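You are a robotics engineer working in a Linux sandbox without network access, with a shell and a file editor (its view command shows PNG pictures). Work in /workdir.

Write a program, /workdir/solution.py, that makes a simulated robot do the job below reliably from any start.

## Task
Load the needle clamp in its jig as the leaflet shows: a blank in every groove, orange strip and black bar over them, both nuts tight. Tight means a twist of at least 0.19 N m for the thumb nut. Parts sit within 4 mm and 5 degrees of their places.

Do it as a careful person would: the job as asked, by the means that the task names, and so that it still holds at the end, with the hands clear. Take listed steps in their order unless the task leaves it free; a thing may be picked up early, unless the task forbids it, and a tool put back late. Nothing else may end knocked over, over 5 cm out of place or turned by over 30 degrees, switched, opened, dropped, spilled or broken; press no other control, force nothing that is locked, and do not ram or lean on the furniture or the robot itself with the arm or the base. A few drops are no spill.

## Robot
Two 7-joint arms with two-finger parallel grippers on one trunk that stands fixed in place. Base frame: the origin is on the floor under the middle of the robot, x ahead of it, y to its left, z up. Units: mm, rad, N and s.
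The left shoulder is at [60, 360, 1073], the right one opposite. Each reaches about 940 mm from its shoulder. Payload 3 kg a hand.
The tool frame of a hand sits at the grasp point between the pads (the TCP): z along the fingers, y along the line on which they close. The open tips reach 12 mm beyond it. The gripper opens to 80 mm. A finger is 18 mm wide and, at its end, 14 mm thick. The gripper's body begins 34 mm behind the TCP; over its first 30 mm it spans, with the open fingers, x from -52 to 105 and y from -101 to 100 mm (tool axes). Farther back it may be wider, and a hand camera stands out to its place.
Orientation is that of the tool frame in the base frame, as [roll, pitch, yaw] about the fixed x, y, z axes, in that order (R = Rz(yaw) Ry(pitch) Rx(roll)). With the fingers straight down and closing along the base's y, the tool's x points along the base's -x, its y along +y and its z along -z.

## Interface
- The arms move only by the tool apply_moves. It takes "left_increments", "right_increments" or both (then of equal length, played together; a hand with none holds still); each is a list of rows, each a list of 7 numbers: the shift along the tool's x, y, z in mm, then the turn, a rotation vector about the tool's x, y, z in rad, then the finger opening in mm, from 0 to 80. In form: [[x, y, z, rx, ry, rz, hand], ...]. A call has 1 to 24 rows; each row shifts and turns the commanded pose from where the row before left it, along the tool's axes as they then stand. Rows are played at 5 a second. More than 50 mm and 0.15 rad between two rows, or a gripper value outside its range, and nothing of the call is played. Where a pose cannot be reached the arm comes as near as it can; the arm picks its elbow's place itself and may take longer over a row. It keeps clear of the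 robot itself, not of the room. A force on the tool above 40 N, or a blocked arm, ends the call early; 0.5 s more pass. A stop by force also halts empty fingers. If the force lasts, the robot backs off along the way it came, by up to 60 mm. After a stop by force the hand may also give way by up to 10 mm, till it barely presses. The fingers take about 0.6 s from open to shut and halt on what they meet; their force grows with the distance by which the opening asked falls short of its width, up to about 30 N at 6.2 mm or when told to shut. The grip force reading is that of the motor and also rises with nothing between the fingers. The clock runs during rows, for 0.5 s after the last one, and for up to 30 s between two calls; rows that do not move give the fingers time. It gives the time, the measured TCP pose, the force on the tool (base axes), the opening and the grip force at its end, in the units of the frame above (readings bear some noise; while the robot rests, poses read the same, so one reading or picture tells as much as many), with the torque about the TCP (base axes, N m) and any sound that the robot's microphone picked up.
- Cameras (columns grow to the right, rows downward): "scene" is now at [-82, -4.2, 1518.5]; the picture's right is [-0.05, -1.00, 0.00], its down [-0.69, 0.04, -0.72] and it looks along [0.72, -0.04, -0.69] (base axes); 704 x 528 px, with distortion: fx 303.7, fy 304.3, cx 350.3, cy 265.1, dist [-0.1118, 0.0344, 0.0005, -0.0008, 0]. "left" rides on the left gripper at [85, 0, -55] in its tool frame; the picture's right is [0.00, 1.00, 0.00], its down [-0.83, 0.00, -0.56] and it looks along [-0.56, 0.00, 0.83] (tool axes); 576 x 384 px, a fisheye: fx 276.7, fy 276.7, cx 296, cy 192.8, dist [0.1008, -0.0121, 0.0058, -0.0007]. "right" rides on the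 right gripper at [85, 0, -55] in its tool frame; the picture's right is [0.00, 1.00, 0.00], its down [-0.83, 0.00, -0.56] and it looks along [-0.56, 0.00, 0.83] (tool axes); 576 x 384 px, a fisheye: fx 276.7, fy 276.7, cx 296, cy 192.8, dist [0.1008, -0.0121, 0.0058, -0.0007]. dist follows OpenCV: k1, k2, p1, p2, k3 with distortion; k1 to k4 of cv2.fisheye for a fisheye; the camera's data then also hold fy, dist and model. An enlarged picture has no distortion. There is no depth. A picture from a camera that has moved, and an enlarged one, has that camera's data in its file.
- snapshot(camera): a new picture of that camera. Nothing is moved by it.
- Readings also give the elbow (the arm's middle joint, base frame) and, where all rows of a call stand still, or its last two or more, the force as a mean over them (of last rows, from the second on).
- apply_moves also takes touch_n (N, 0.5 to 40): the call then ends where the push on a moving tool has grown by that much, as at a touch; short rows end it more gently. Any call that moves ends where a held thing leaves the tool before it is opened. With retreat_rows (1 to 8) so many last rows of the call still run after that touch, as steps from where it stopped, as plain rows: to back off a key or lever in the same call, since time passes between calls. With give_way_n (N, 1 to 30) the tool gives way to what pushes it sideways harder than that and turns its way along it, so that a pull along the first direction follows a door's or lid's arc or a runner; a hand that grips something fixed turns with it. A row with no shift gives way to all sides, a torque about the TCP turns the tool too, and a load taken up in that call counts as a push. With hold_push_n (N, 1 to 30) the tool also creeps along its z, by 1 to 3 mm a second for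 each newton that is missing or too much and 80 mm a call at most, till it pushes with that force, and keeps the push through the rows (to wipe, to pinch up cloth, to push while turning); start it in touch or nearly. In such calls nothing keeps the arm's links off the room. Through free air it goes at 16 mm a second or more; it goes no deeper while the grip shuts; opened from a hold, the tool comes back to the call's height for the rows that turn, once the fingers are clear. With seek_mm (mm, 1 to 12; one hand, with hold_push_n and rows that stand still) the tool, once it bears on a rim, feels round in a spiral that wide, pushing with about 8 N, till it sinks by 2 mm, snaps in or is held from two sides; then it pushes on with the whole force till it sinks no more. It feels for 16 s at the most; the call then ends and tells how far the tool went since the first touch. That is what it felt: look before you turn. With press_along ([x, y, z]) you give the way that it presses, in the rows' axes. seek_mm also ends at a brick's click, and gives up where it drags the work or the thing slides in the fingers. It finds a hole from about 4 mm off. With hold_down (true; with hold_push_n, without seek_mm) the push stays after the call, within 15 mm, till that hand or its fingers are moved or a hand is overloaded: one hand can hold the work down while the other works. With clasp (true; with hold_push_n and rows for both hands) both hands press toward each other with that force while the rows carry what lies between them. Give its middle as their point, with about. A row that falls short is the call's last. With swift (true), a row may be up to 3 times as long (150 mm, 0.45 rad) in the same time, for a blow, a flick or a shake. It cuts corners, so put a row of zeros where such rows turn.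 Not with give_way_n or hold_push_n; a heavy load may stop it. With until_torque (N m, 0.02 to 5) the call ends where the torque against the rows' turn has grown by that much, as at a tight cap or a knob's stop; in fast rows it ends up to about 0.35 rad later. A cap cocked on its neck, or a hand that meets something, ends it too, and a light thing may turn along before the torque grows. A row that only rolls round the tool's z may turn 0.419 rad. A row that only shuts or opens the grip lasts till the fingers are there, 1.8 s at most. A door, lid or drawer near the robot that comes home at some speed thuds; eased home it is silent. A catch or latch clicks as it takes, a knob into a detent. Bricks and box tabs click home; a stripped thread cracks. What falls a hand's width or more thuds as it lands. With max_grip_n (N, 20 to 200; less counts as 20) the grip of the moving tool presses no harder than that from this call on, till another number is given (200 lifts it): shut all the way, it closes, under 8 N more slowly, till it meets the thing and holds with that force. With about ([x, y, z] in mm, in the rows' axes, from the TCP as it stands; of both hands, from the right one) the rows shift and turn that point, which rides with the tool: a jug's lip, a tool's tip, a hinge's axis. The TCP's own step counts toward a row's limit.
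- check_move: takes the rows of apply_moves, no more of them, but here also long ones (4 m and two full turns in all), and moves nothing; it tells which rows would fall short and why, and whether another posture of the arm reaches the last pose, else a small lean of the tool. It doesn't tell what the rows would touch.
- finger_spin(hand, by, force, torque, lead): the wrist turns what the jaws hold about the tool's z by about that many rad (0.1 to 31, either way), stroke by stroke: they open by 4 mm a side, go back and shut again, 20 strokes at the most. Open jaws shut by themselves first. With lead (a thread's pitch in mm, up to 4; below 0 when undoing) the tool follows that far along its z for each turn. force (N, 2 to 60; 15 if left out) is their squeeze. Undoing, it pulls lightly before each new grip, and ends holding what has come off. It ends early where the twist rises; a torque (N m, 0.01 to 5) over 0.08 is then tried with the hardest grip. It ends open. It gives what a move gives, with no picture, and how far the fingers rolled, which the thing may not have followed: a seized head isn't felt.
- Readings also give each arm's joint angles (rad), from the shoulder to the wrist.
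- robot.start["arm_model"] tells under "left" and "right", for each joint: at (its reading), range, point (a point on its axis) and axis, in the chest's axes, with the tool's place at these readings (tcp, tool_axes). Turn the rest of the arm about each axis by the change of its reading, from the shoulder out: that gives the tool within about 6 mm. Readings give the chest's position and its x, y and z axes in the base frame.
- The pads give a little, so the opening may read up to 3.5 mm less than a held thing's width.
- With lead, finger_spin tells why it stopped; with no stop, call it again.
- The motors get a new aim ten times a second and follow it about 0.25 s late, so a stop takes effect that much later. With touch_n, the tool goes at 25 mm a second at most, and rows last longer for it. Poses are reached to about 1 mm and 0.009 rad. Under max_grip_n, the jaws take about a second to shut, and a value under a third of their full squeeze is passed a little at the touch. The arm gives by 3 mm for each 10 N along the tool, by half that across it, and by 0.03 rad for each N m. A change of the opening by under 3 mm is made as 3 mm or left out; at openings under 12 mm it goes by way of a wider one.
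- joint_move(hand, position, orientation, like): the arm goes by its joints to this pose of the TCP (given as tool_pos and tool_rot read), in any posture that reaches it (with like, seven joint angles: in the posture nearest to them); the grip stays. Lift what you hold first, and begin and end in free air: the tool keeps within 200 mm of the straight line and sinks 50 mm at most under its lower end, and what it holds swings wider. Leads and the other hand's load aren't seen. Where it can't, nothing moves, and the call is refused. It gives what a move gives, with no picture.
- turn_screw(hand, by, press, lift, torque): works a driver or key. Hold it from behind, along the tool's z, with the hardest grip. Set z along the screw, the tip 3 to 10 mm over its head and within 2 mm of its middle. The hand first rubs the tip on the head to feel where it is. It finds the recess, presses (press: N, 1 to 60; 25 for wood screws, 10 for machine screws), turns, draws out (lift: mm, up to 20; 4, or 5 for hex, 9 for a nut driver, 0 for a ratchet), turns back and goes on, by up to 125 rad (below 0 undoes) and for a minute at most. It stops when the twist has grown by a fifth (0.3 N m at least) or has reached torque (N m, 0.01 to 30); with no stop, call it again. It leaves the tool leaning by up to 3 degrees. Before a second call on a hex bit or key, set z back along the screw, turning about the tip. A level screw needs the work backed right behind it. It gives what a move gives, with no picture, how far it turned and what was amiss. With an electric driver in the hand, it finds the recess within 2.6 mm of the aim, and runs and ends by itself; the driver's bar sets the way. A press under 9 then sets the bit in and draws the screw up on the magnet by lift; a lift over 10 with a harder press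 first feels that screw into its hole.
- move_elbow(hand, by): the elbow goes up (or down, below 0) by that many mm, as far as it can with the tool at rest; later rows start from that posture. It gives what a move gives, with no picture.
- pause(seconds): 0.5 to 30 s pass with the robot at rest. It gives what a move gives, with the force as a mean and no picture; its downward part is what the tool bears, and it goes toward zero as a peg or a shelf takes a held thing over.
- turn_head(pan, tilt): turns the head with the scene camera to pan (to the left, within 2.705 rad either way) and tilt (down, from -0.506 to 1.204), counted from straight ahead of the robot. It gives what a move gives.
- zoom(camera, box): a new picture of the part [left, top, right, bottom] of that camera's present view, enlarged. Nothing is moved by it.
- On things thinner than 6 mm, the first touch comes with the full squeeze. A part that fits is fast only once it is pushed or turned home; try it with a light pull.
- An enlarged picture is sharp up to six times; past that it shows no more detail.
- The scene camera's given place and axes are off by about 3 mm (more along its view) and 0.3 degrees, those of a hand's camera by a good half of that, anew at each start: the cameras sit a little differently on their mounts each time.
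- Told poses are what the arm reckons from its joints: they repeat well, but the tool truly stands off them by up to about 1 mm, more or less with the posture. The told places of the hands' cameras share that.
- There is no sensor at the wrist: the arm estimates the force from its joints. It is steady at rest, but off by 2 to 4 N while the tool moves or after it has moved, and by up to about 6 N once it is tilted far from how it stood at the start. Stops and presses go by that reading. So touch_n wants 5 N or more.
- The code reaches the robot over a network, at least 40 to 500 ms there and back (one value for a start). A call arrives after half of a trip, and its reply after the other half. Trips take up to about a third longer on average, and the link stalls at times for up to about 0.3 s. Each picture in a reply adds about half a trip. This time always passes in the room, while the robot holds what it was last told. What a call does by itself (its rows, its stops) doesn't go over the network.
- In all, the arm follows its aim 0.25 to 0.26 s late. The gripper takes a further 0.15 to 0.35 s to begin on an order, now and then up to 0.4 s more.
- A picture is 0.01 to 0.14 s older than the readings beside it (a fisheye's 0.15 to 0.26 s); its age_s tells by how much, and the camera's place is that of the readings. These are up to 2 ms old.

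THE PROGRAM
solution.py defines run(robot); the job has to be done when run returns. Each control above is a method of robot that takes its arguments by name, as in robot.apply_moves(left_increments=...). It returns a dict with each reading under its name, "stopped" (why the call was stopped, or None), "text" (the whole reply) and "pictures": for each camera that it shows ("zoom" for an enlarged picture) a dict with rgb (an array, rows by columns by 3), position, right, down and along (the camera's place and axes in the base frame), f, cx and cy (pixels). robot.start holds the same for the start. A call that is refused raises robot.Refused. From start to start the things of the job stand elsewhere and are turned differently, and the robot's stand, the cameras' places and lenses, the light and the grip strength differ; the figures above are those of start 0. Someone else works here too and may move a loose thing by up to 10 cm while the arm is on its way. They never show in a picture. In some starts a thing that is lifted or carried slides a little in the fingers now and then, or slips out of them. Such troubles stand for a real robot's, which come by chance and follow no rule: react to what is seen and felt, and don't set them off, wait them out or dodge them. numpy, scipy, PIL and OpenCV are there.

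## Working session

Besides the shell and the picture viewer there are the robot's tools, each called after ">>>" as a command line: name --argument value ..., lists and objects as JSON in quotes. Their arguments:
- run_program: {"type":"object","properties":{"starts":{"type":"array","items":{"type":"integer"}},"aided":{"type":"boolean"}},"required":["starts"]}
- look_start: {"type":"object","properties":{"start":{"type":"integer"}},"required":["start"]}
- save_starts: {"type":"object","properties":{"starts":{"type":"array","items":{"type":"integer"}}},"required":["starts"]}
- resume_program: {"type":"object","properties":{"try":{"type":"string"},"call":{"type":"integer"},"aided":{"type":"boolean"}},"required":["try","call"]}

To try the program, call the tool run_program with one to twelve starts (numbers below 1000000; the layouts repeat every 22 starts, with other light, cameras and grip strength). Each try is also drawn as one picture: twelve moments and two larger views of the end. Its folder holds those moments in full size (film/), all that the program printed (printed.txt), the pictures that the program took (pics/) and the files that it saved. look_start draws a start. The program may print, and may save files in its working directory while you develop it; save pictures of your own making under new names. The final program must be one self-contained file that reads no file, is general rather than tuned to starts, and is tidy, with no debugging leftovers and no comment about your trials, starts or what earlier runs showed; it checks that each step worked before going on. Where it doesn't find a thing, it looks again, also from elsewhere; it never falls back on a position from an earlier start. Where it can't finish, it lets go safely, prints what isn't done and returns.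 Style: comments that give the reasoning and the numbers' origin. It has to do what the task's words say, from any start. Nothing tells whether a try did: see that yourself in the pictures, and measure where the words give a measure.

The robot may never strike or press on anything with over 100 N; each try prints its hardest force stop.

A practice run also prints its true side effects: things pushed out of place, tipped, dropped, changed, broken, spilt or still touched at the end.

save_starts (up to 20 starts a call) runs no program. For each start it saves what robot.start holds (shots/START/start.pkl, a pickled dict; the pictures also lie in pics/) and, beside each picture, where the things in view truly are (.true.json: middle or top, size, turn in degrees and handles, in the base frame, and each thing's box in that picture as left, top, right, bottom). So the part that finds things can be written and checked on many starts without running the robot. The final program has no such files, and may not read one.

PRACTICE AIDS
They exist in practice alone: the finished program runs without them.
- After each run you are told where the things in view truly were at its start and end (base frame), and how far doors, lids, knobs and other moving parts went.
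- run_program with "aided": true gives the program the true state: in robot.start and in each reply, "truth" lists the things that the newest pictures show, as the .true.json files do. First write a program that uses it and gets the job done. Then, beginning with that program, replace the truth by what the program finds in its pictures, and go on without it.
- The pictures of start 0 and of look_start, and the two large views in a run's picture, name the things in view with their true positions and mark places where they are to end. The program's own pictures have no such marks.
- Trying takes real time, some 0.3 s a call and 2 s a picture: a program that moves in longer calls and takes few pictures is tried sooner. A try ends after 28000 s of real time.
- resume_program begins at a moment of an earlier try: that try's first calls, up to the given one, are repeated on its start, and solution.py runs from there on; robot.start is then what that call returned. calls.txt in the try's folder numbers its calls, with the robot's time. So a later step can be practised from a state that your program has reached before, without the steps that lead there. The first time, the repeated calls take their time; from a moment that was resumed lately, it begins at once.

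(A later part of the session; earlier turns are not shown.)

```bash
cd /workdir && sed -n 420,520p src/70_job.py; cat src/30_parts.py
```

```text
        arm.opening, arm.closed = NUT_OPENING, False
        self.travel(arm, raised(upright, 25))
        self.missing[name] = self.jig @ self.seated.pop(name)
        height = max(self.see_nut(arm, name, self.missing[name], 4.0)[2], 0)
        self.seated[name] = raised(self.seat(name), height)
        del self.missing[name]
        return height

    def straddle(self, name):
        """Lower the open fingers round a nut on its stud. Gives the arm."""
        arm, upright = self.spinner(name)
        goal = raised(upright, self.seated[name][2, 3] - self.seat(name)[2, 3])
        if arm.feel(goal) and arm.pose[2, 3] > goal[2, 3] + 3:
            raise Mishap(f"the fingers met something on their way to {name}")
        return arm

    def run_down(self, name):
        """Screw a nut down onto the bar: a mm for each turn, and half a turn more."""
        self.fetch_nut(name)
        if name not in self.seated:
            self.start_nut(name)
        height = self.nut_height(name)
        for _ in range(TRIES):
            # The hand wanders off the nut by about a mm in 2.5 turns, and is then centred anew.
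            turns = min(height + 0.5, 2.5)
            hard = self.straddle(name).spin(turns)
            before, height = height, self.nut_height(name)
            if height < DOWN_AT and (hard or turns > before):
                return
            if height > DOWN_AT and before - height < turns / 3:
                self.straddle(name).spin(-1)  # a turn back lets a thread that has run askew drop in
                break
        raise Mishap(f"{name} doesn't go down its thread")

    def wring(self, arm):
        """Turn the nut on with the hardest grip, till the pads slip. Gives the twist that it took."""
        # The wrist's own friction adds about 0.1 N m to the reading, so it first rolls the same way, empty.
        arm.move(arm.aim @ turn(Z, -45 * DEG))
        idle = arm.twists(15).mean()
        arm.shut()
        # A nut that is down is tight 20 degrees later, and the pads' hold on its knurl peaks every 30.
        twists = arm.twists(30) - idle
        arm.open()
        # Each step's reading is off by some 0.06 N m, and a peak is five steps wide.
        return np.convolve(twists, np.ones(5) / 5, "valid").max()

    def tighten(self, name):
        for _ in range(TRIES):
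            if name not in self.seated or self.nut_height(name) > DOWN_AT:
                self.run_down(name)
            arm = self.straddle(name)
            self.twist[name] = max(self.twist[name], self.wring(arm))
            if self.twist[name] > TIGHT + 0.02:  # that much is for the scatter that is left
                return
            arm.spin(1)

    # -- The whole ----------------------------------------------------------

    def work(self):
        self.persist(self.survey)
        for name in NUTS:
            self.persist(self.fetch_nut_early, name)
        self.persist(self.install, "jaw")
        self.persist(self.cover_blanks)
        self.persist(self.install, "bar")
        # Both nuts are run down before either gets its last twist, so that the bar presses evenly.
        for step, names in ((self.fetch_nut, NUTS), (self.run_down, NUTS), (self.tighten, NUTS[::-1])):
            for name in names:
                self.persist(step, name)
        self.persist(self.inspect_grooves, self.right)  # this fits the jaw, the strip and the bar, too

    def stand_back(self):
        for arm in (self.left, self.right):
            self.park(arm)

    def undone(self):
        parts = ["jaw", *map(in_groove, range(len(GROOVES))), "strip", "bar", *NUTS]
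        return [f"{name} is not in place" for name in parts if name not in self.seated] \
            + [f"{name} is not tight" for name in NUTS if self.twist[name] < TIGHT]


def run(robot):
    job = Job(robot)
    for stage in (job.work, functools.partial(job.persist, job.stand_back)):
        try:
            stage()
        except Stuck as stuck:
            print(f"Stopped: {stuck}.")
    if job.undone():
        print(f"Not done: {'; '.join(job.undone())}.")
    else:
        print("The clamp is loaded. The nuts took {:.2f} and {:.2f} N m.".format(*job.twist.values()))
# ---------------------------------------------------------------------------
# The parts, as measured in close-up pictures. Each has its origin in the middle
# of its underside, x across the clamp (away from the comb), y along it, z up.
# ---------------------------------------------------------------------------

SIDES = (-1, 1)
PITCH = 18.0
GROOVES = PITCH * (np.arange(10) - 4.5)
STUDS = np.array([[-9.0, -110.0], [-9.0, 110.0]])
STUD_TOP = 42.0
PLATE = 10.0  # thickness of the jig's plate
BLANK_RADIUS = 1.6
BLANK_SEAT = np.array([-40.7, 0.0, 12.0 + BLANK_RADIUS])  # midway between the two end stops
STRIP_SEAT = 15.2  # height of the blanks' tops in the jaw
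STRIP_THICK, BAR_THICK = 6.0, 10.0
STUD_OUT = STUD_TOP - STRIP_SEAT - STRIP_THICK - BAR_THICK  # how far a stud stands out of the bar
NUT_RADIUS, NUT_BOSS, NUT_HEIGHT = 12.9, 9.9, 13.0
NUT_BORE = 5.0  # a nut sinks this far over its stud before the thread meets it
CARRIER = 20.0  # the pallet and the rest hold their parts this high over the table


def teeth(xs, flank, crest):
    """Edges and solids of a row of V notches, whose floors lie 12 mm high."""
    lines, solids = [], []
    for y, s in itertools.product(GROOVES, SIDES):
        foot, top = y + s * flank, y + s * crest
        lines += [[(x, top, 20) for x in xs], [(x, foot, 12) for x in xs]]
        lines += [[(x, foot, 12), (x, top, 20)] for x in xs]
    for y in np.append(GROOVES - PITCH / 2, 90):
        wide, narrow = (np.clip([y - PITCH / 2 + d, y + PITCH / 2 - d], -90, 90) for d in (flank, crest))
        solids.append(np.vstack([box(xs, wide, [12]), box(xs, narrow, [20])]))
    return lines, solids


def jig_shape():
    """The origin is the middle of the pocket's floor."""
    lines, solids = teeth((-101.9, -88.7), 1.35, 7.2)
    lines += [frame((-108.8, -104.75), (-90, 90), 20), frame((-119.3, 44.3), (-149.7, 149.7), 0),
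              [(-108.8, -90, 0), (-108.8, 90, 0)]]
    solids += [box((-108.8, -104.75), (-90, 90), (0, 20)), box((-104.8, -88.7), (-90, 90), (0, 12)),
               box((-119.5, 44.5), (-150, 150), (-PLATE, 0))]
    for s in SIDES:
        for xs, ys in (((-36.2, -28.6), (97.6, 122)), ((28.6, 36.2), (97.6, 122)), ((-26.3, 26.3), (127.5, 137.2))):
            lines.append(frame(xs, s * np.array(ys), 8))
            solids.append(box(xs, s * np.array(ys), (0, 8)))
    return Shape(lines, solids, ends=89.9)


def jaw_shape():
    lines, solids = teeth((8.6, 21.4), 1.15, 7.4)
    lines += [frame((-26, 26), (-125, 125), 0), frame((23.4, 26), (-90, 90), 20)]
    solids += [box((-26, 26), (-125, 125), (0, 12)), box((23.4, 26), (-90, 90), (12, 20))]
    for y, s in itertools.product(GROOVES, SIDES):
        lines += [[(-26, y + s * half, z), (6, y + s * half, z)] for half, z in ((1.15, 12), (3.4, 15))]
    for y in np.append(GROOVES - PITCH / 2, 90):
        solids.append(box((-26, 6), np.clip([y - 5.6, y + 5.6], -90, 90), (12, 15)))
    rods = []
    for s, (x, y) in zip(SIDES, STUDS):
        lines += [[(-26, s * 90, 12), (-26, s * 125, 12), (26, s * 125, 12), (26, s * 90, 12)],
                  frame((-24, 6), (s * 94.2, s * 125), 15), [(23.4, s * 90, 12), (23.4, s * 90, 20)],
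                  [(26, s * 90, 12), (26, s * 90, 20)]]
        solids += [box((-24, 6), (s * 94.2, s * 125), (12, 15)), drum(x, y, 2.9, (15, STUD_TOP - 1))]
        rods.append(((x, y, 16), (x, y, STUD_TOP - 1), 2.9))
        lines.append(ring(x, y, STUD_TOP, 2.05, 8))
    return Shape(lines, solids, rods, ends=89.9)


class Plank(Shape):
    """The strip or the bar: a 244 x 28 mm flat with a 7.5 mm hole for each stud.

    On the jaw there are other edges all round it. Its own are told by their `tint`:
    the way that the colour changes from outside to inside.
    """

    def __init__(self, thick, half, tint):
        lines = [frame((-half, half), (-121.85, 121.85), z) for z in (0.15, thick - 0.15)]
        lines += [ring(0, y, z, 3.75) for y in STUDS[:, 1] for z in (0.15, thick)]
        super().__init__(lines, [box((-13.85, 13.85), (-121.85, 121.85), (0.15, thick - 0.15))], step=1.5, ends=89.9)
        self.thick, self.tint = thick, unit(np.array(tint))

    @staticmethod
    def from_hole(points):
        return (points - np.outer(np.sign(points[:, 1]), STUDS[1, 1] * Y)) * (1, 1, 0)

    def visible(self, eye, points):
        on_top = eye + (points - eye) * (self.thick - eye[2]) / (points[:, 2:] - eye[2])
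        return super().visible(eye, points) | (norm(self.from_hole(on_top), axis=1) < 3.5)

    def could_be(self, view, points, rate, colour, change):
        inward = np.where(norm(self.from_hole(points), axis=1)[:, None] < 5, self.from_hole(points),
                          np.clip(points, -108 * Y, 108 * Y) - points * (1, 1, 0))
        change = change * np.sign((rate * inward).sum(1))[:, None, None]
        # A sheen can make the black bar lighter than the dark jig, so dim edges pass either way.
        return (unit(change) @ self.tint > 0.25) | (colour.max(2) < 0.35 * view.bright) & (self.tint < 0).all()


def nut_shape():
    """A knurled wheel on a short boss."""
    lines = [ring(0, 0, NUT_HEIGHT - 0.5, NUT_RADIUS - 0.2, 48), ring(0, 0, 3.2, NUT_RADIUS - 0.1, 48),
             ring(0, 0, 0.1, NUT_BOSS, 48), ring(0, 0, NUT_HEIGHT, 3.3), ring(0, 0, 0, 3.3)]
    rods = [((0, 0, 3.5), (0, 0, NUT_HEIGHT - 1), NUT_RADIUS)]
    solids = [drum(0, 0, NUT_RADIUS - 0.2, (3.2, NUT_HEIGHT - 0.5)), drum(0, 0, NUT_BOSS, (0, 4))]
    return Shape(lines, solids, rods, step=1.0)


def blank_shape():
    """The origin is its centre; it lies along x."""
    r = BLANK_RADIUS
    a = np.linspace(0, 2 * np.pi, 13)
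    ends = [np.stack([np.full(13, 59.8 * s), r * np.cos(a), r * np.sin(a)], 1) for s in SIDES]
    return Shape(ends, [np.vstack(ends)], [((-59, 0, 0), (59, 0, 0), r)], step=1.5)


def pallet_shape():
    lines, solids = [frame((-65.8, 65.8), (-99.8, 99.8), 6)], [box((-66, 66), (-100, 100), (0, 6))]
    for s in SIDES:
        xs = (38 * s, 46 * s)
        solids.append(box(xs, (-90, 90), (6, CARRIER)))
        for y in np.append(GROOVES - PITCH / 2, 90):
            ys = np.clip([y - 5.2, y + 5.2], -90, 90)
            lines.append(frame(xs, ys, 24))
            solids.append(box(xs, ys, (CARRIER, 24)))
    return Shape(lines, solids)


def rest_shape():
    rails = [((-55, 55), (70 * s, 80 * s)) for s in SIDES]
    return Shape([frame((-60, 60), (-90, 90), 6)] + [frame(*rail, CARRIER) for rail in rails],
                 [box((-60, 60), (-90, 90), (0, 6))] + [box(*rail, (6, CARRIER)) for rail in rails])


JIG, JAW, NUT, BLANK = jig_shape(), jaw_shape(), nut_shape(), blank_shape()
STRIP, BAR = Plank(STRIP_THICK, 14.05, (1, 0, -1)), Plank(BAR_THICK, 13.95, (-1, -1, -1))
PALLET, REST = pallet_shape(), rest_shape()
SHAPES = {"jig": JIG, "jaw": JAW, "strip": STRIP, "bar": BAR, "nut": NUT, "blank": BLANK,
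          "pallet": PALLET, "rest": REST}


def shape_of(name):
    """A thing's name begins with its kind."""
    return SHAPES[name.split()[0]]


def bounds(name, T=np.eye(4)):
    return apply(T, np.vstack(shape_of(name).corners))


def width_of(name):
    """The width at which the fingers take a part: its lesser one."""
    return np.ptp(bounds(name)[:, :2], axis=0).min()


# ---------------------------------------------------------------------------
# The hand, in its tool frame, as measured in pictures of it.
# ---------------------------------------------------------------------------

TIP, FINGER = 12.0, 14.5  # how far a finger reaches beyond the TCP, and how thick it is
CAMERA = np.array([85.0, 0.0, -55.0])


def pad_shape(opening):
    """The outlines of the two black pads, as the hand's own camera sees them."""
    outlines = ([(6.4, 0.3, 11.55), (6.4, 9, 11.55)],
                [(-8.4, 8, -5.35), (-8.4, 0, -5.35), (-8.7, 0, 1.1)],
                [(-8.85, 0, 5.75), (-8.6, 0, 8.8), (-6.75, 0, 11.05), (-2.2, 0, 12.15)],
                [(2.25, 0, 12.15), (6.4, 0, 11.55)],
                [(8.7, 9.4, -5.35), (8.7, 9.3, 7)],
                [(8.1, 8.2, -5.4), (-8.5, 8.2, -5.4)])
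    return Shape([(np.array(line) + Y * opening / 2) * (1, s, 1) for s in SIDES for line in outlines], [], step=0.8)


def hand_corners(opening):
    """The hand as convex solids: the fingers first, then the rest."""
    solids = []
    for s in SIDES:
        def across(*ys):
            return s * (opening / 2 + np.array(ys))
        solids.append(box((-9, 9), across(0, FINGER), (-5.5, TIP)))
        solids.append(np.vstack([box((-9, 9), across(8, 15), [-5.5]), box((-10.5, 10.5), across(18, 26), [-24])]))
        solids.append(box((-10.5, 10.5), across(10, 26), (-34, -24)))
    body = np.vstack([box((-17, 17), (-93, 93), [-34]), box((-21, 21), (-101, 101), [-42]),
                      box((-32, 32), (-104, 104), [-110])])
    camera = np.array([(x, y, z) for x, z in ((89, -47), (108, -68), (92, -84), (70, -60)) for y in (-14, 14)])
    stalk = np.array([(x, y, z) for x, z in ((80, -66), (80, -80), (25, -88), (25, -102)) for y in (-7, 7)])
    return solids + [body, box((-52, -26), (-17, 17), (-83, -42)), drum(0, 0, 46, (-100, -230)), camera, stalk]
```

```bash
cd /workdir && cat src/10_geometry.py src/20_vision.py src/40_spot.py
```

```text
import copy
import functools
import itertools

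import cv2
import numpy as np
from scipy.optimize import linprog
from scipy.spatial import ConvexHull
from scipy.spatial.transform import Rotation

# ---------------------------------------------------------------------------
# Geometry. A pose is a 4 x 4 matrix; lengths are mm, angles rad.
# ---------------------------------------------------------------------------

X, Y, Z = np.eye(3)
DEG = np.pi / 180
inv = np.linalg.inv
norm = np.linalg.norm


def unit(v):
    return v / np.maximum(norm(v, axis=-1, keepdims=True), 1e-9)


def pose(place=(0, 0, 0), turn=(0, 0, 0)):
    """The pose with this place and this rotation vector."""
    T = np.eye(4)
    T[:3, :3] = Rotation.from_rotvec(np.asarray(turn, float)).as_matrix()
    T[:3, 3] = place
    return T


def shift(x=0.0, y=0.0, z=0.0):
    return pose((x, y, z))


def turn(axis, angle):
    return pose(turn=np.asarray(axis) * angle)


def apply(T, points):
    return np.asarray(points, float) @ T[:3, :3].T + T[:3, 3]


def rotvec(T):
    return Rotation.from_matrix(T[:3, :3]).as_rotvec()


def placed(T, place):
    """T's orientation at another place."""
    T = T.copy()
    T[:3, 3] = place
    return T


def heading(T):
    return np.arctan2(T[1, 0], T[0, 0])


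def tilt(T):
    return np.arccos(np.clip(T[2, 2], -1, 1))


def flat(place, yaw=0.0):
    """The pose of a thing that lies level."""
    return pose(place, Z * yaw)


def level(T):
    return flat(T[:3, 3], heading(T))


def raised(T, by):
    return shift(z=by) @ T


def unrolled(T, up=Z):
    """T, rolled about its x axis till its z axis points up as far as it can."""
    return T @ turn(X, np.arctan2(-T[:3, 1] @ up, T[:3, 2] @ up))


def wrap(angle, period=2 * np.pi):
    return (angle + period / 2) % period - period / 2


def span(limit, step):
    """Steps from -limit to limit, zero among them."""
    n = int(round(limit / step))
    return np.arange(-n, n + 1) * step


def box(xs, ys, zs):
    return np.array(list(itertools.product(xs, ys, zs)), float)


def drum(x, y, radius, zs):
    """The corners of an upright, twelve-sided cylinder."""
    return np.array([(x + radius * np.cos(a), y + radius * np.sin(a), z)
                     for a in np.arange(12) * np.pi / 6 for z in zs])


def planes(corners):
    """The faces of a convex solid, as rows (outward normal, offset)."""
    return np.unique(np.round(ConvexHull(corners).equations, 6), axis=0)


def hidden(eye, points, solids, margin):
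    """Which points lie behind one of the solids, each grown by the margin."""
    rays = points - eye
    out = np.zeros(len(points), bool)
    for faces in solids:
        gap = faces[:, :3] @ eye + faces[:, 3] - margin
        rate = rays @ faces[:, :3].T
        at = -gap / np.where(np.abs(rate) < 1e-9, 1e-9, rate)
        enter = np.where(rate <= -1e-9, at, 0).max(1)
        leave = np.where(rate > -1e-9, at, 1).min(1)
        out |= np.maximum(enter, 0) < np.minimum(leave, 1)
    return out


# ---------------------------------------------------------------------------
# Pictures, and fitting a part's edges to them.
# ---------------------------------------------------------------------------

class View:
    """A picture with its camera. `fix` is the correction of the camera's told pose."""

    def __init__(self, picture, fix=np.eye(4)):
        self.rgb = np.asarray(picture["rgb"], np.float32)
        self.smooth = cv2.GaussianBlur(self.rgb, (0, 0), 0.8)
        axes = np.stack([picture[k] for k in ("right", "down", "along")], 1)
        self.T = pose(picture["position"], Rotation.from_matrix(axes).as_rotvec()) @ fix
        self.focal = np.array([picture["f"], picture.get("fy", picture["f"])])
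        self.centre = np.array([picture["cx"], picture["cy"]])
        self.lens, self.dist = picture.get("model"), picture.get("dist")
        self.size = np.array(self.rgb.shape[1::-1])
        self.bright = np.percentile(self.smooth[::4, ::4], 90)
        self.screens = []  # (pose, solids) of whatever may stand in the way
        self.hand = None  # the pose of the hand that took it

    @property
    def eye(self):
        return self.T[:3, 3]

    def project(self, points):
        c = (np.asarray(points, float) - self.eye) @ self.T[:3, :3]
        k = self.dist
        if self.lens == "fisheye":
            a = np.arctan2(norm(c[..., :2], axis=-1), c[..., 2])[..., None]
            a = np.minimum(a, 1.6)
            xy = unit(c[..., :2]) * a * np.polyval([k[3], k[2], k[1], k[0], 1], a * a)
        else:
            xy = c[..., :2] / np.maximum(c[..., 2:], 1e-3)
            if self.lens:
                r2 = np.minimum((xy ** 2).sum(-1, keepdims=True), 4)
                p = np.array([k[3], k[2]])
                xy = xy * (np.polyval([k[4], k[1], k[0], 1], r2) + 2 * (xy @ p)[..., None]) + p * r2
        return self.centre + self.focal * xy

    def inside(self, pixels, border=3):
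        return ((pixels > border) & (pixels < self.size - 1 - border)).all(-1)

    def shows(self, points):
        """Which points are in the picture and not behind a screen."""
        ok = self.inside(self.project(points))
        for T, solids in self.screens:
            back = inv(T)
            ok[ok] = ~hidden(apply(back, self.eye), apply(back, points[ok]), solids, 0.7)
        return ok

    def sample(self, pixels):
        """The colours at a two-dimensional array of pixels."""
        return cv2.remap(self.smooth, pixels.astype(np.float32), None, cv2.INTER_LINEAR,
                         borderMode=cv2.BORDER_REPLICATE)


def dotted(lines, step):
    """Points every `step` along polylines, with their directions."""
    points, along = [np.zeros((0, 3))], [np.zeros((0, 3))]
    for line in lines:
        line = np.asarray(line, float)
        for a, b in zip(line, line[1:]):
            n = max(1, int(round(norm(b - a) / step)))
            points.append(a + np.outer((np.arange(n) + 0.5) / n, b - a))
            along.append(np.tile(unit(b - a), (n, 1)))
    return np.vstack(points), np.vstack(along)


def ring(x, y, z, radius, n=24):
    # A fitted point is the middle of a chord, so the corners lie a little outside.
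    a, radius = np.linspace(0, 2 * np.pi, n + 1), radius / np.cos(np.pi / n)
    return np.stack([x + radius * np.cos(a), y + radius * np.sin(a), np.full(n + 1, z)], 1)


def frame(xs, ys, z):
    return [(xs[i], ys[j], z) for i, j in ((0, 0), (1, 0), (1, 1), (0, 1), (0, 0))]


class Shape:
    """A part: the edges that show in pictures, and convex solids that hide them.

    `rods` (end, end, radius) are cylinders, whose outline depends on the eye.
    A long part's `ends` begin this far from its middle, along y.
    """

    def __init__(self, lines, solids, rods=(), step=2.0, ends=None):
        self.points, self.along = dotted(lines, step)
        self.rods, self.step, self.ends = rods, step, ends
        self.corners = list(solids)
        self.solids = [planes(s) for s in solids]

    def joined(self, other, T):
        """This shape with the other one fixed to it at T."""
        both = Shape([], self.corners + [apply(T, c) for c in other.corners],
                     list(self.rods) + [(*apply(T, [a, b]), r) for a, b, r in other.rods],
                     self.step, self.ends)
        both.points = np.vstack([self.points, apply(T, other.points)])
        both.along = np.vstack([self.along, other.along @ T[:3, :3].T])
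        return both

    def edges(self, eye):
        outline = []
        for a, b, radius in self.rods:
            a, b = np.array(a, float), np.array(b, float)
            axis = unit(b - a)
            to_eye = eye - a - axis * ((eye - a) @ axis)
            near = min(radius / max(norm(to_eye), 1e-6), 1.0)
            for side in (-1, 1):
                off = near * unit(to_eye) + side * np.sqrt(1 - near ** 2) * np.cross(axis, unit(to_eye))
                outline.append([a + radius * off, b + radius * off])
        points, along = dotted(outline, self.step)
        points, along = np.vstack([self.points, points]), np.vstack([self.along, along])
        seen = self.visible(eye, points)
        return points[seen], along[seen]

    def visible(self, eye, points):
        # The solids are shrunk, so that an edge is not hidden by its own faces.
        return ~hidden(eye, points, self.solids, -0.15)

    def could_be(self, view, points, rate, colour, change):
        """Which changes of colour across the edge points could be this part's edges."""
        return True


def profiles(view, shape, T, reach):
    """The contrast across each visible edge point, out to `reach` mm either side.

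    Gives the contrast by pixel of offset, the pixels a mm at each point, how each
    point's offset changes with a small move in the part's own axes, and the points.
    """
    points, along = shape.edges(apply(inv(T), view.eye))
    seen = view.shows(apply(T, points))
    points, along = points[seen], along[seen]
    if not len(points):
        return None
    here = apply(T, points)
    pixels = view.project(here)
    tangent = unit(view.project(apply(T, points + 0.1 * along)) - pixels)
    normal = tangent[:, ::-1] * (1, -1)
    rate = np.stack([10 * ((view.project(here + 0.1 * axis) - pixels) * normal).sum(1)
                     for axis in T[:3, :3].T], 1)
    scale = norm(rate, axis=1)
    offsets = span(np.clip(reach * scale.max(), 3, 150) + 2, 1)
    grid = pixels[:, None] + offsets[:, None] * normal[:, None]
    colour = sum(view.sample(grid + k * tangent[:, None]) for k in (-3, -1.5, 0, 1.5, 3)) / 5
    # Contrast counts against the local brightness: the black bar on the dark jig matters too.
    change = np.gradient(colour, axis=1)
    contrast = norm(change, axis=2) / np.sqrt(colour.mean(2) + 15)
    contrast *= view.inside(grid, 1) & shape.could_be(view, points, rate, colour, change)
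    return contrast, scale, np.hstack([rate, np.cross(points, rate)]), points


FAINT = 0.3  # contrast that grain alone stays under


def search(views, shape, T, moves, blur):
    """The pose, out of T and these small moves (rows of six), that puts most edges on contrast."""
    reach = norm(moves[:, :3], axis=1).max() + norm(moves[:, 3:], axis=1).max() * 125
    score = np.zeros(len(moves))
    for view in views:
        found = profiles(view, shape, T, reach)
        if found is None:
            continue
        contrast, scale, jacobian, _ = (a[::1 + len(a) // 500] for a in found)
        width = max(blur * np.median(scale), 1.0)
        merit = cv2.dilate(contrast / (contrast + 3 * FAINT), np.ones((1, 2 * int(width) + 1)))
        merit = cv2.GaussianBlur(merit, (2 * int(2 * width) + 1, 1), width)
        last = merit.shape[1] - 1
        for row, slope in zip(merit, jacobian):
            score += row[np.clip(np.rint(moves @ slope + last / 2), 0, last).astype(int)]
    best = moves[np.argmax(score)]
    return T @ pose(best[:3], best[3:])


def grid_moves(**axes):
    """All combinations of steps along x, y, z and about them (rx, ry, rz); each is (limit, step)."""
    spans = [span(*axes[name]) if name in axes else [0.0] for name in ("x", "y", "z", "rx", "ry", "rz")]
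    return np.array(list(itertools.product(*spans)))


def nearest_edges(view, shape, T, width):
    """For each edge point: how a move shifts it and how far off its edge shows, both in units of
    `width` mm, how plain that edge is, and which end of the part it tells of (-1, 1, or 0 for none)."""
    found = profiles(view, shape, T, 2 * width)
    if found is None:
        return np.zeros((0, 6)), np.zeros(0), np.zeros(0), np.zeros(0)
    contrast, scale, jacobian, points = found
    left, mid, right = contrast[:, :-2], contrast[:, 1:-1], contrast[:, 2:]
    offset = np.arange(mid.shape[1]) - mid.shape[1] // 2 \
        + 0.5 * (right - left) / np.maximum(2 * mid - left - right, 1e-6)
    slack = np.maximum(width * scale, 1.2)[:, None]
    merit = np.where((mid > left) & (mid >= right) & (mid > FAINT),
                     mid / (mid + 3 * FAINT) / (1 + (offset / slack) ** 2) ** 2, 0)
    pick = np.arange(len(mid)), merit.argmax(1)
    end = np.sign(points[:, 1]) * (np.abs(points[:, 1]) > (shape.ends or np.inf)) * (np.abs(jacobian[:, 1]) > 0.3 * scale)
    return jacobian / slack, np.where(merit[pick] > 0, (offset / slack)[pick], 9), merit[pick], end


def fit(views, shape, T, spread, reach=1.5):
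    """Fit the shape's edges to the views, starting from T.

    `spread` is how far each of the six coordinates is expected to be off (0 holds it).
    Gives the pose and the share of the visible edge points that found their edge.
    """
    spread = np.maximum(spread, 1e-6)
    moved = np.zeros(6)
    for width in (reach, reach, 0.6 * reach, 0.6, 0.4, 0.3, 0.3):
        rows, gaps, merit, end = map(np.concatenate, zip(*[nearest_edges(v, shape, T, width) for v in views]))
        step = np.linalg.solve((rows.T * merit) @ rows + np.diag(spread ** -2.0),
                               (rows.T * merit) @ gaps - moved / spread ** 2)
        T, moved = T @ pose(step[:3], step[3:]), moved + step
    hits = np.abs(gaps) < 1
    # Long edges and rows of teeth match just as well a tooth further on, so each end that is in
    # view has to match too. The ends are short and rounded, and get a tenth for free.
    shares = [hits[end == side].mean() + 0.1 for side in (-1, 1) if (end == side).sum() >= 15]
    return T, min(shares + [hits.sum() / max(len(hits), 30)])


# ---------------------------------------------------------------------------
# Spotting parts by colour, in a picture laid flat onto the table.
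# ---------------------------------------------------------------------------

AREA = np.array([[440.0, -660.0], [1000.0, 660.0]])  # the corners of what the arms reach


def table_grid(z, step):
    xs, ys = (np.arange(low, high, step) for low, high in AREA.T)
    return np.stack(np.meshgrid(xs, ys, [z], indexing="ij"), -1)[:, :, 0]


def colour_mask(view, colour, table):
    """Which pixels have this colour, judged against the grey of the table top."""
    pixels = view.project(table_grid(table, 10))
    seen = view.sample(pixels)[view.inside(pixels)]
    if len(seen) < 20:
        return np.zeros(view.rgb.shape[:2], np.float32)
    grey = seen[np.ptp(seen, axis=1) <= 0.35 * seen.max(1)]
    grey = grey if len(grey) >= 20 else seen
    white = np.median(grey[grey.sum(1) >= np.median(grey.sum(1))], axis=0)
    r, g, b = np.moveaxis(view.smooth / np.maximum(white, 1), 2, 0)
    warm = (r - b > 0.4 * r) & (r > 0.12)
    yellow = (g - b) / np.maximum(r - b, 1e-3)  # 0 for red, 1 for yellow
    blue = (b - r > 0.35 * b) & (b > g) & (b > 0.15)
    brightest = np.maximum(np.maximum(r, g), b)
    around = cv2.medianBlur(view.smooth[..., 1].astype(np.uint8), 13) / white[1]
    return {"thin": np.abs(g - around) > 0.03 + 0.12 * around,  # bare steel has no colour of its own
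            "red": warm & (yellow < 0.17),
            "orange": warm & (yellow > 0.2) & (yellow < 0.54),
            "brass": warm & (yellow > 0.54) & (yellow < 1.0),
            "blue": blue,
            "dark": (brightest < 0.6) & ~blue & ~warm,
            "black": (brightest < 0.27) & ~blue & ~warm}[colour].astype(np.float32)


# For each shape: its colour, the height at which that shows, the patch that has
# it (x from, x to, half the length), and a patch inside it that hasn't.
LOOKS = {
    JIG: ("dark", 0, (-119.5, 44.5, 150), (-109, -85, 90)),
    JAW: ("red", 18, (22, 27, 90), None),
    STRIP: ("orange", 4, (-15, 15, 122), None),
    BAR: ("black", 6, (-15, 15, 122), None),
    NUT: ("brass", 8, (-11, 11, 11), None),
    BLANK: ("thin", 0, (-60, 60, 1.6), None),
    PALLET: ("blue", 6, (-66, 66, 100), None),
    REST: ("blue", 6, (-60, 60, 90), None),
}


def paint_out(mask, view, colour, things):
    """Clear the mask where these things account for it: any edge is thin, too."""
    for name, T in things.items():
        shape = shape_of(name)
        if colour == "thin":
            for pixel in np.rint(view.project(apply(T, shape.edges(apply(inv(T), view.eye))[0]))):
                cv2.circle(mask, (int(pixel[0]), int(pixel[1])), 4, 0, -1)
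        elif colour == LOOKS[shape][0]:
            cv2.fillConvexPoly(mask, cv2.convexHull(np.rint(view.project(bounds(name, T))).astype(np.int32)), 0)
    return mask


def spot(view, shape, z, table, count, known):
    """Rough poses at height z where the shape's colour patch shows, apart from the known things; the best first."""
    colour, height, patch, gap = LOOKS[shape]
    step = 2.0
    mask = paint_out(colour_mask(view, colour, table), view, colour, known)
    pixels = view.project(table_grid(z + height, step / 2)).astype(np.float32)
    mask = cv2.remap(mask, pixels, None, cv2.INTER_LINEAR) * view.inside(pixels)
    mask = cv2.resize(mask, None, fx=0.5, fy=0.5, interpolation=cv2.INTER_AREA)

    reach = span(np.hypot(max(-patch[0], patch[1]), patch[2]) + 12, step)
    u, v = np.meshgrid(reach, reach, indexing="ij")
    half_turn = patch[0] == -patch[1]
    yaws = [0.0] if shape is NUT else np.arange(-90, 90 if half_turn else 270, 2 if shape in (JAW, BLANK) else 4) * DEG
    best, best_yaw = np.full(mask.shape, -1, np.float32), np.zeros(mask.shape)
    for yaw in yaws:
        x, y = u * np.cos(yaw) + v * np.sin(yaw), v * np.cos(yaw) - u * np.sin(yaw)

        def within(low, high, half, grow=0):
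            return (x >= low - grow) & (x <= high + grow) & (np.abs(y) <= half + grow)

        core, rim = within(*patch), within(*patch, 12) & ~within(*patch, 5)
        kernel = core / core.sum() - rim / rim.sum()
        if gap:
            kernel -= 0.2 * within(*gap) / within(*gap).sum()
        score = cv2.filter2D(mask, -1, kernel.astype(np.float32), borderType=cv2.BORDER_CONSTANT)
        best_yaw[score > best] = yaw
        best = np.maximum(best, score)

    # A patch that lies half on the thing gets nearly half of its score.
    found, least = [], max(0.2, best.max() / 2)
    for _ in range(count):
        i, j = np.unravel_index(np.argmax(best), best.shape)
        if best[i, j] < least:
            break
        found.append(flat((*(AREA[0] + step * np.array([i, j]) + 0.5), z), best_yaw[i, j]))
        around = apply(found[-1], box((patch[0] - 12, patch[1] + 12), (-patch[2] - 12, patch[2] + 12), [0]))
        cv2.fillConvexPoly(best, cv2.convexHull(((around[:, :2] - AREA[0])[:, ::-1] / step).astype(np.int32)), -1)
    return found
```

```bash
cd /workdir && cat src/50_arm.py; cat dev/build.py dev/m_chaos.py dev/off.py dev/dv.py dev/ed.py; ls dev; cat dev/tail.py 2>/dev/null
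```

```text
# ---------------------------------------------------------------------------
# The arms.
# ---------------------------------------------------------------------------

DOWN = turn(Y, np.pi)
MOUNT = placed(turn(Y, -34.2 * DEG) @ turn(Z, np.pi / 2), CAMERA)  # the camera, as the robot tells it
TOUCH = 7.0  # N: clear of the 2 to 4 N by which the force reading drifts


class Mishap(Exception):
    """A step went wrong and is worth another try; the text says what happened."""


class Stuck(Exception):
    """The job can't go on; the text says why."""


def pointing(place, yaw, lean=(0.0, 0.0)):
    """A hand's pose: fingers down, turned by yaw, the tips then leaning toward `lean` by its length.

    At yaw 0 the camera is on the robot's side and the fingers close along y.
    """
    return pose(place, (lean[1], -lean[0], 0)) @ turn(Z, yaw) @ DOWN


class Arm:
    def __init__(self, robot, side):
        self.robot, self.side, self.reply = robot, side, robot.start
        self.sign = 1 if side == "left" else -1
        self.shoulder = np.add(robot.start["chest position"], robot.start["arm_model"][side]["point"][0])
        self.opening, self.closed = 80.0, False  # how wide the fingers stand unless they are shut
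        self.load = None  # the name of what they hold
        self.held = self.source = None  # its pose in the tool's frame, and the pose it was taken from
        self.lens = robot.start["pictures"][side]
        # Readings and pictures disagree on the hand's place by a steady mm or so; the pictures count.
        self.offset = (View(self.lens).T @ inv(MOUNT))[:3, 3] - self.reply[side + "_tool_pos"]
        self.aim = self.pose  # the commanded pose, as far as it is known
        self.fix = np.eye(4)

    @property
    def pose(self):
        angles = Rotation.from_euler("xyz", self.reply[self.side + "_tool_rot"])
        return pose(self.reply[self.side + "_tool_pos"] + self.offset, angles.as_rotvec())

    @property
    def width(self):
        return self.reply[self.side + "_grip_width"]

    @property
    def wound(self):
        """How far the upper arm is rolled. Trips close by the shoulder wind it up, toward its stop."""
        return abs(self.reply[self.side + "_joint angles"][2])

    @property
    def holds(self):
        """Whether the load is still there: without it the fingers shut. The thinnest, a blank, reads 1.7 mm."""
        return self.load is not None and self.width > width_of(self.load) / 4

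    def posture(self, T):
        """The pose's yaw, as the last joint has to get there, its lean, and how far it is within reach (mm).

        From the arm's model: the wrist lies 207 mm behind the TCP and 88 mm aside, toward the
        shoulder, and can be 719 mm from that. The last joint goes 164 degrees either way from
        a middle that lies 45 degrees off the arm's plane.
        """
        lean = unit(T[:2, 2]) * np.arccos(np.clip(-T[2, 2], -1, 1))
        upright = inv(pose(turn=(lean[1], -lean[0], 0)))
        x, y, z = apply(upright, T[:3, 3] - 207 * T[:3, 2] - self.shoulder)
        middle = np.arctan2(y, x) - self.sign * 45 * DEG
        roll = wrap(heading(upright @ T @ DOWN) - middle)
        spare = min(719 - np.hypot(np.hypot(x, y) - 88, z), 50 * (160 * DEG - abs(roll)))
        return middle + roll, lean, spare

    def reaches(self, T):
        # 4 mm are kept in hand for the corrections made by eye. A hand that leans further lies on the table.
        return T[2, 2] < -np.cos(55 * DEG) and self.posture(T)[2] > 4

    def path(self, start, goal, step):
        """Poses a row apart; the hand turns the way round that its last joint allows."""
        (yaw0, lean0, _), (yaw1, lean1, _) = self.posture(start), self.posture(goal)
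        way = goal[:3, 3] - start[:3, 3]
        n = int(max(norm(way) / step, (abs(yaw1 - yaw0) + norm(lean1 - lean0)) / 0.14)) + 1
        return [pointing(start[:3, 3] + t * way, yaw0 + t * (yaw1 - yaw0), lean0 + t * (lean1 - lean0))
                for t in np.arange(1, n + 1) / n]

    def play(self, poses, **options):
        """Play one row for each pose. True if they ended early, at a touch that was asked for."""
        steps = [inv(a) @ b for a, b in zip([self.aim] + poses, poses)]
        rows = [[*map(float, (*d[:3, 3], *rotvec(d), 0 if self.closed else self.opening))] for d in steps]
        self.reply = self.robot.apply_moves(**{self.side + "_increments": rows}, **options)
        stopped = self.reply["stopped"]
        # Friction leaves the hand half a mm off its aim, now this way, now that; so the
        # reading corrects the aim only by degrees, unless the rows were cut short.
        off = inv(poses[-1]) @ self.pose
        arrived = not stopped and norm(off[:3, 3]) < 5 and norm(rotvec(off)) < 0.05
        self.aim = poses[-1] @ pose(off[:3, 3] / 4, rotvec(off) / 4) if arrived else self.pose
        if self.load and not self.holds:
            raise Mishap(f"the {self.load} slipped out of the {self.side} hand")
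        if not (arrived or stopped and "touch_n" in options):
            raise Mishap(f"the {self.side} hand didn't get where it was sent ({stopped or 'it fell short'})")
        return not arrived

    def move(self, *goals, step=45.0, **options):
        """Go through these poses. True if that ended early, at a touch that was asked for."""
        poses = [self.aim]
        for goal in goals:
            # A still row at each corner, which the arm would cut otherwise.
            poses += self.path(poses[-1], goal, step) + [goal]
        return any(self.play(poses[i:i + 24], **options) for i in range(1, len(poses), 24))

    def feel(self, goal, force=TOUCH):
        """Go there slowly, and stop at a touch. True if there was one."""
        # At 7.5 mm a second the arm's lag takes it 2 mm further, which adds some 13 N at the worst.
        return self.move(goal, step=1.5, touch_n=force)

    def rise(self, by, step=45.0):
        self.move(raised(self.aim, by), step=step)

    def correct(self, goal):
        """Shift the aim by what the hand is off this pose."""
        self.move(goal @ inv(self.pose) @ self.aim)

    def shut(self):
        self.closed = True
        self.play([self.aim])

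    def open(self, opening=None):
        self.opening, self.closed, self.load = opening or self.opening, False, None
        self.play([self.aim])

    def spin(self, turns):
        """Turn the nut between the fingers, stroke by stroke. True if it turned hard."""
        # The thread is M6, of 1 mm pitch. Short of 0.3 N m, the twist is lost in the reading's scatter.
        self.load = None
        self.reply = self.robot.finger_spin(hand=self.side, by=float(2 * np.pi * turns), lead=float(np.sign(turns)),
                                            torque=0.3)
        self.aim, self.closed = self.pose, False
        return bool(self.reply["stopped"])

    def twists(self, steps):
        """Roll the hand clockwise, 2 degrees at a time. Gives the torque against it after each step."""
        torques = []
        for _ in range(steps):
            self.play([self.aim @ turn(Z, 2 * DEG)])
            torques.append(self.reply[self.side + "_ft_torque"][2])
        return np.array(torques)

    def unwind(self):
        """Set the upper arm's roll back, with the hand where it is. It needs free air all round."""
        like = [0.0 if i % 2 == 0 else angle for i, angle in enumerate(self.reply[self.side + "_joint angles"])]
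        self.reply = self.robot.joint_move(hand=self.side, position=self.reply[self.side + "_tool_pos"],
                                           orientation=self.reply[self.side + "_tool_rot"], like=like)
        self.aim = self.pose

    def view(self, picture):
        view = View(picture, self.fix)
        view.hand = view.T @ inv(MOUNT @ self.fix)
        view.screens.append((view.hand, [planes(c) for c in hand_corners(self.width)[:8]]))
        return view

    def look(self, points=None):
        """A picture from the hand's camera, enlarged around the points if some are given."""
        if points is not None:
            whole = View(self.lens)
            whole.T = self.pose @ MOUNT @ self.fix
            pixels = whole.project(np.reshape(points, (-1, 3)))
            # Enlarging shows more up to six times, which is a box of 96 px.
            half = np.clip(np.ptp(pixels, axis=0).max() / 2 + 8, 48, whole.size.min() / 2)
            middle = np.clip((pixels.min(0) + pixels.max(0)) / 2, half, whole.size - half)
            if half < 150:
                corners = [int(c) for c in (*(middle - half), *(middle + half))]
                return self.view(self.robot.zoom(camera=self.side, box=corners)["pictures"]["zoom"])
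        return self.view(self.robot.snapshot(camera=self.side)["pictures"][self.side])

    def calibrate(self):
        """Find how the camera really sits on the hand, from where the pads show in its picture."""
        picture = self.lens
        for opening in (60, 40, 80):
            view, pads = View(picture), pad_shape(self.width)
            told = view.T @ inv(MOUNT)
            seen = search([view], pads, told, grid_moves(x=(6, 0.5), y=(5, 0.5), z=(6, 0.5)), 0.3)
            seen, share = fit([view], pads, seen, [3, 3, 3, 0.003, 0.003, 0.003], 0.8)
            if share > 0.8:
                self.fix = inv(MOUNT) @ inv(seen) @ view.T
                return
            self.open(opening)
            picture = self.robot.snapshot(camera=self.side)["pictures"][self.side]
        raise Stuck(f"the {self.side} camera doesn't show the fingers")


"""build.py [dev [main-file] [state.pkl]]: make solution.py from src/, with or without the logging tail."""
import sys,glob,base64
src=''.join(open(f).read() for f in sorted(glob.glob('/workdir/src/*.py'))).rstrip()+'\n'
if len(sys.argv)>1:
    src+='\n\n'+open('/workdir/dev/tail.py').read()
    for a in sys.argv[2:]:
        if a.endswith('.pkl'): src+='\n_STATE=%r\n'%base64.b64encode(open(a,'rb').read())
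        else: src+='\n'+open(a).read()
open('/workdir/solution.py','w').write(src)
compile(src,'solution.py','exec'); print(len(src.splitlines()),'lines')
_KINDS={'jaw':0.7,'strip':0.6,'bar':0.6,'blank':0.6,'nut':0.9}
_rng=[None]; _DROP={}; _route=Bench.route
def _chaos_route(self,arm,goal):
    if _rng[0] is None:
        _rng[0]=r=np.random.default_rng(int(self.left.lens['rgb'].sum()))
        for k,p in _KINDS.items():
            if r.random()<p: _DROP[k]=[int(r.integers({'blank':10,'nut':4}.get(k,1))),r.random()]
        note('drops',{k:(v[0],round(v[1],2)) for k,v in _DROP.items()})
    kind=arm.load and arm.load.split()[0]
    if kind in _DROP:
        _DROP[kind][0]-=1
        if _DROP[kind][0]<0:
            frac=_DROP.pop(kind)[1]
            def move(*goals):
                del arm.move
                poses=[arm.aim]
                for g in goals: poses+=arm.path(poses[-1],g,45)+[g]
                poses=poses[1:]; k=int(frac*len(poses)); poses+=[poses[-1]]*3
                name=arm.load
                while k>20: arm.play(poses[:20]); poses=poses[20:]; k-=20
                a=max(k-2,0); poses=poses[:k+3]
                steps=[inv(p)@q for p,q in zip([arm.aim]+poses,poses)]
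                rows=[[*map(float,(*d[:3,3],*rotvec(d),0 if i<a else width_of(name)+9))] for i,d in enumerate(steps)]
                arm.reply=arm.robot.apply_moves(**{arm.side+'_increments':rows}); arm.aim=arm.pose
                note('dropped',name,'near',poses[k][:3,3].round())
                arm.play([arm.aim])
                raise Mishap('it stuck')
            arm.move=move
    return _route(self,arm,goal)
Bench.route=_chaos_route
_fi=Bench.find_in
def _find_in(self,arm,view,name):
    r=_fi(self,arm,view,name)
    if _N[0]>30: _truth()
    return r
Bench.find_in=_find_in
exec(open('/workdir/dev/dv.py').read())
import time
def offjob(pkl):
    st=pickle.load(open(pkl,'rb')); job=Job.__new__(Job); st.pop('_n')
    for side in('left','right'):
        a=Arm.__new__(Arm); a.__dict__.update(st.pop('_'+side)); a.reply={side+'_grip_width':80.0}; setattr(job,side,a)
    job.__dict__.update(st); return job
import glob,json,pickle,sys,os
import numpy as np, cv2
_src=''.join(open(f).read() for f in sorted(glob.glob('/workdir/src/*.py')))
exec(compile(_src,'solution','exec'),globals())
np.set_printoptions(precision=2,suppress=True,linewidth=160)
def callpic(run,n):
    d=glob.glob(f'/workdir/runs/{run}*')[0]; ns=pickle.load(open(d+'/pics.pkl','rb'))
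    fs=sorted(glob.glob(d+'/pics/*_*.png'),key=lambda f:int(os.path.basename(f).split('_')[0]))[-len(ns):]
    return loadpic(run,os.path.basename(fs[ns.index(n)])[:-4])
def loadpic(run,n):
    f=glob.glob(f'/workdir/runs/{run}*/pics/{n:03d}_*.json')[0] if isinstance(n,int) else glob.glob(f'/workdir/runs/{run}*/pics/{n}.json')[0]
    d={k:(np.array(v) if isinstance(v,list) else v) for k,v in json.load(open(f)).items()}
    d['rgb']=cv2.imread(f[:-4]+'png')[...,::-1].copy(); return d
def overlay(view,*pairs,k=1):
    im=np.clip(view.rgb,0,255).astype('u1')[...,::-1].copy()
    if k!=1: im=cv2.resize(im,None,fx=k,fy=k,interpolation=cv2.INTER_CUBIC)
    for (shape,T),col in zip(pairs,[(0,255,0),(255,0,255),(0,255,255),(255,255,0)]*9):
        P,_=shape.edges(apply(inv(T),view.eye)); P=apply(T,P); P=P[view.shows(P)]
        for u in view.project(P): cv2.circle(im,tuple(np.rint(((u+.5)*k-.5)*16).astype(int)),14,col,-1,cv2.LINE_AA,4)
    return im
def mont(ims,cols,out='/workdir/pics/m.png',scale=1):
    h=max(i.shape[0] for i in ims); w=max(i.shape[1] for i in ims)
    g=np.zeros(((len(ims)+cols-1)//cols*h,cols*w,3),np.uint8)
    for k,i in enumerate(ims): g[k//cols*h:k//cols*h+i.shape[0],k%cols*w:k%cols*w+i.shape[1]]=i
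    if scale!=1: g=cv2.resize(g,None,fx=scale,fy=scale,interpolation=cv2.INTER_AREA)
    cv2.imwrite(out,g)
def toolT(d,h):
    return pose(d[h+'_tool_pos'],Rotation.from_euler('xyz',d[h+'_tool_rot']).as_rotvec())
def show(T): return '%s %s'%(T[:3,3],rotvec(T)/DEG)
def fitsheet(run,ns,cols=3,out='/workdir/pics/m.png',k=1,plain=False,scale=1,last=3):
    """overlay the fits made on pictures ns of a run"""
    d=glob.glob(f'/workdir/runs/{run}*')[0]; F=pickle.load(open(d+'/fits.pkl','rb')); ims=[]
    for n in ns:
        pic=callpic(run,n); mine=[(dict(vs)[n],nm,T,q) for vs,nm,T,q in F if n in dict(vs)]
        v=View(pic,mine[0][0] if mine else np.eye(4))
        mine=[m for m in mine if m[1] in globals()][-last:]
        im=overlay(v,*([] if plain else [(globals()[nm],T) for _,nm,T,q in mine]),k=k)
        cv2.putText(im,f'{n} '+' '.join(f'{nm}:{q:.2f}' for _,nm,T,q in mine),(3,14),0,0.45,(0,255,255),1); ims.append(im)
    mont(ims,cols,out,scale)
def sub(f,a,b,n=1):
    s=open(f).read(); assert s.count(a)>=1,(f,a); assert n!=1 or s.count(a)==1,(f,a,s.count(a)); open(f,'w').write(s.replace(a,b))
def between(f,a,b,new):
    s=open(f).read(); i=s.index(a); j=s.index(b,i) if b else len(s); open(f,'w').write(s[:i]+new+s[j:])
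G,V,P,S,A,B,J=['/workdir/src/'+x for x in '10_geometry.py 20_vision.py 30_parts.py 40_spot.py 50_arm.py 60_bench.py 70_job.py'.split()]
build.py
dv.py
ed.py
ev1.py
ik.py
lib0.py
log.sh
m_bl.py
m_chaos.py
m_exp.py
m_flats.py
m_nut.py
m_nut2.py
m_scan.py
m_survey.py
m_tq.py
meas.py
mont.py
off.py
src_v1
src_v2
t1.py
t2.py
tail.py
import pickle as _pk, base64 as _b64, time as _time, sys as _sys
np.set_printoptions(precision=2,suppress=True,linewidth=200)
_LOG=open('log.txt','w'); _print=print
def log(*a,**k): _print(*a,file=_LOG,flush=True,**k)
def print(*a): log('!!',*a); _print('#%d'%_N[0],*a)
note=print
_STATE=None; _N=[0]; _FITS=[]; _PICS=[]; _T0=_time.time()
def _show(T): return '%s %s'%(T[:3,3],rotvec(T)/DEG)
def _name(shape):
    for k,v in globals().items():
        if isinstance(v,Shape) and v.points is shape.points and k.isupper(): return k
    return 'shape'
class _Spy:
    def __init__(s,r): s._r=r; s.start=r.start; s.Refused=r.Refused
    def __getattr__(s,n):
        f=getattr(s._r,n)
        def g(**k):
            r=f(**k); _N[0]+=1
            for p in r.get('pictures',{}).values(): p['n']=_N[0]; _PICS.append(_N[0])
            if n not in('zoom','snapshot','check_move','pause'):
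                h=k.get('hand') or ('left' if 'left_increments' in k else 'right')
                o={a:b for a,b in k.items() if not a.endswith('increments') and a!='hand'}
                log('#%d t%.0f %s %s rows%d %s -> %s w%.1f g%.0f F%s %s'%(_N[0],r['t'],n[:6],h[0],len(k.get(h+'_increments',[])),o or '',np.array(r[h+'_tool_pos']),r[h+'_grip_width'],r[h+'_gripper_force'],np.array(r[h+'_contact_force']),(r['stopped'] or '')[:230]),'q',np.round(r[h+'_joint angles'],1))
                extra=[l for l in r['text'].split('\n') if not l.startswith(('t:','left_','right_','chest','head'))]
                if n not in('apply_moves','pause') or 'reach' in r['text'] or 'sound' in r['text'] or 'hold_push_n' in k or 'until_torque' in k: log('    TEXT',' | '.join(extra)[:700],'torque',r[h+'_ft_torque'])
                if r['stopped'] and 'changed by as much' not in r['stopped'] and 'twist at' not in r['stopped']: note(h,r['stopped'][:150])
                if 'reach' in r['text']: note('reach')
                if 'sound' in r['text']: note([l for l in r['text'].split('\n') if 'sound' in l])
            if 'truth' in r: _TRUTH[0]=r['truth']
            return r
        return g
_TRUTH=[None]
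def _truth():
    t=_TRUTH[0]
    if t: log('   TRUTH','; '.join('%s %s y%s t%s'%(x['name'][-6:],x['centre'],x['yaw'],x['tilt']) for x in (t['things'] if isinstance(t,dict) else t)))
_vinit=View.__init__
def _vi(s,picture,fix=np.eye(4)):
    _vinit(s,picture,fix); s.n=picture.get('n',0); s.fix=fix
View.__init__=_vi
_fit=fit
def fit(views,shape,T,spread,reach=1.5):
    T1,q=_fit(views,shape,T,spread,reach)
    if not _QUIET[0]:
        _,g,_,e=map(np.concatenate,zip(*[nearest_edges(v,shape,T1,0.3) for v in views]))
        log('   fit',_name(shape),[v.n for v in views],_show(T1),'q%.2f'%q,'moved',(inv(T)@T1)[:3,3],' '.join('%d:%.2f'%((e==s).sum(),(abs(g[e==s])<1).mean()) for s in(-1,0,1) if (e==s).any()))
    _FITS.append(([(v.n,v.fix) for v in views],_name(shape),T1,q))
    return T1,q
_QUIET=[False]
def _save(job,tag):
    st={k:v for k,v in job.__dict__.items() if k not in('robot','left','right','arms')}
    for a in (job.left,job.right):
        d={k:v for k,v in a.__dict__.items() if k not in('robot','reply')}
        d['lens']=dict(d['lens'],rgb=np.zeros((384,576,3),np.uint8)[:1,:1]); st['_'+a.side]=d
    st['_n']=_N[0]
    _pk.dump(st,open('state_%03d_%s.pkl'%(_N[0],tag),'wb')); log('== checkpoint',tag,'call',_N[0],'real %.0f s'%(_time.time()-_T0))
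def _load(robot):
    st=_pk.loads(_b64.b64decode(_STATE)); job=Job.__new__(Job); _N[0]=st.pop('_n')
    for side in('left','right'):
        a=Arm.__new__(Arm); a.__dict__.update(st.pop('_'+side)); a.robot=robot; a.reply=robot.start
        a.lens['rgb']=np.zeros((384,576,3),np.uint8); setattr(job,side,a)
    job.__dict__.update(st); job.robot=robot
    if 'left_tool_pos' not in robot.start:
        job.left.reply=job.right.reply=robot.pause(seconds=0.5)
    return job
def _wrap(name):
    f=getattr(Job,name)
    def g(self,*a,**k):
        tag=name+''.join('_'+str(x).replace(' ','') for x in a if isinstance(x,(str,int,np.integer)))
        _save(self,tag); return f(self,*a,**k)
    setattr(Job,name,g)
for _n in ('install','load_blank','fetch_nut','run_down','tighten','cover_blanks'):
    if hasattr(Job,_n): _wrap(_n)
def _tap(owner,name,fmt):
    f=getattr(owner,name) if owner else globals()[name]
    def g(*a,**k):
        r=f(*a,**k); log('   '+name,fmt(r,*a)); return r
    setattr(owner,name,g) if owner else globals().__setitem__(name,g)
_tap(Job,'see_nut',lambda r,*a:r)
_tap(Job,'see_held',lambda r,s,arm:_show(arm.held))
_tap(Bench,'find_in',lambda r,s,arm,v,name:(name,v.n,r,_show(s.loose[name]) if r else ''))
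_tap(Job,'gleams_in',lambda r,s,v,k:'%d %.2f'%(k,gleam(v,s.groove(k),-42,5)))
_tap(Arm,'twists',lambda r,*a:r)
_tap(Job,'wring',lambda r,*a:r)
_run=globals().get('run')
def _main(robot): _run(robot)
def run(robot):
    try: _main(_Spy(robot))
    finally:
        _pk.dump(_FITS,open('fits.pkl','wb')); _pk.dump(_PICS,open('pics.pkl','wb')); log('real %.0f s, cpu %.0f s'%(_time.time()-_T0,_time.process_time()))
```

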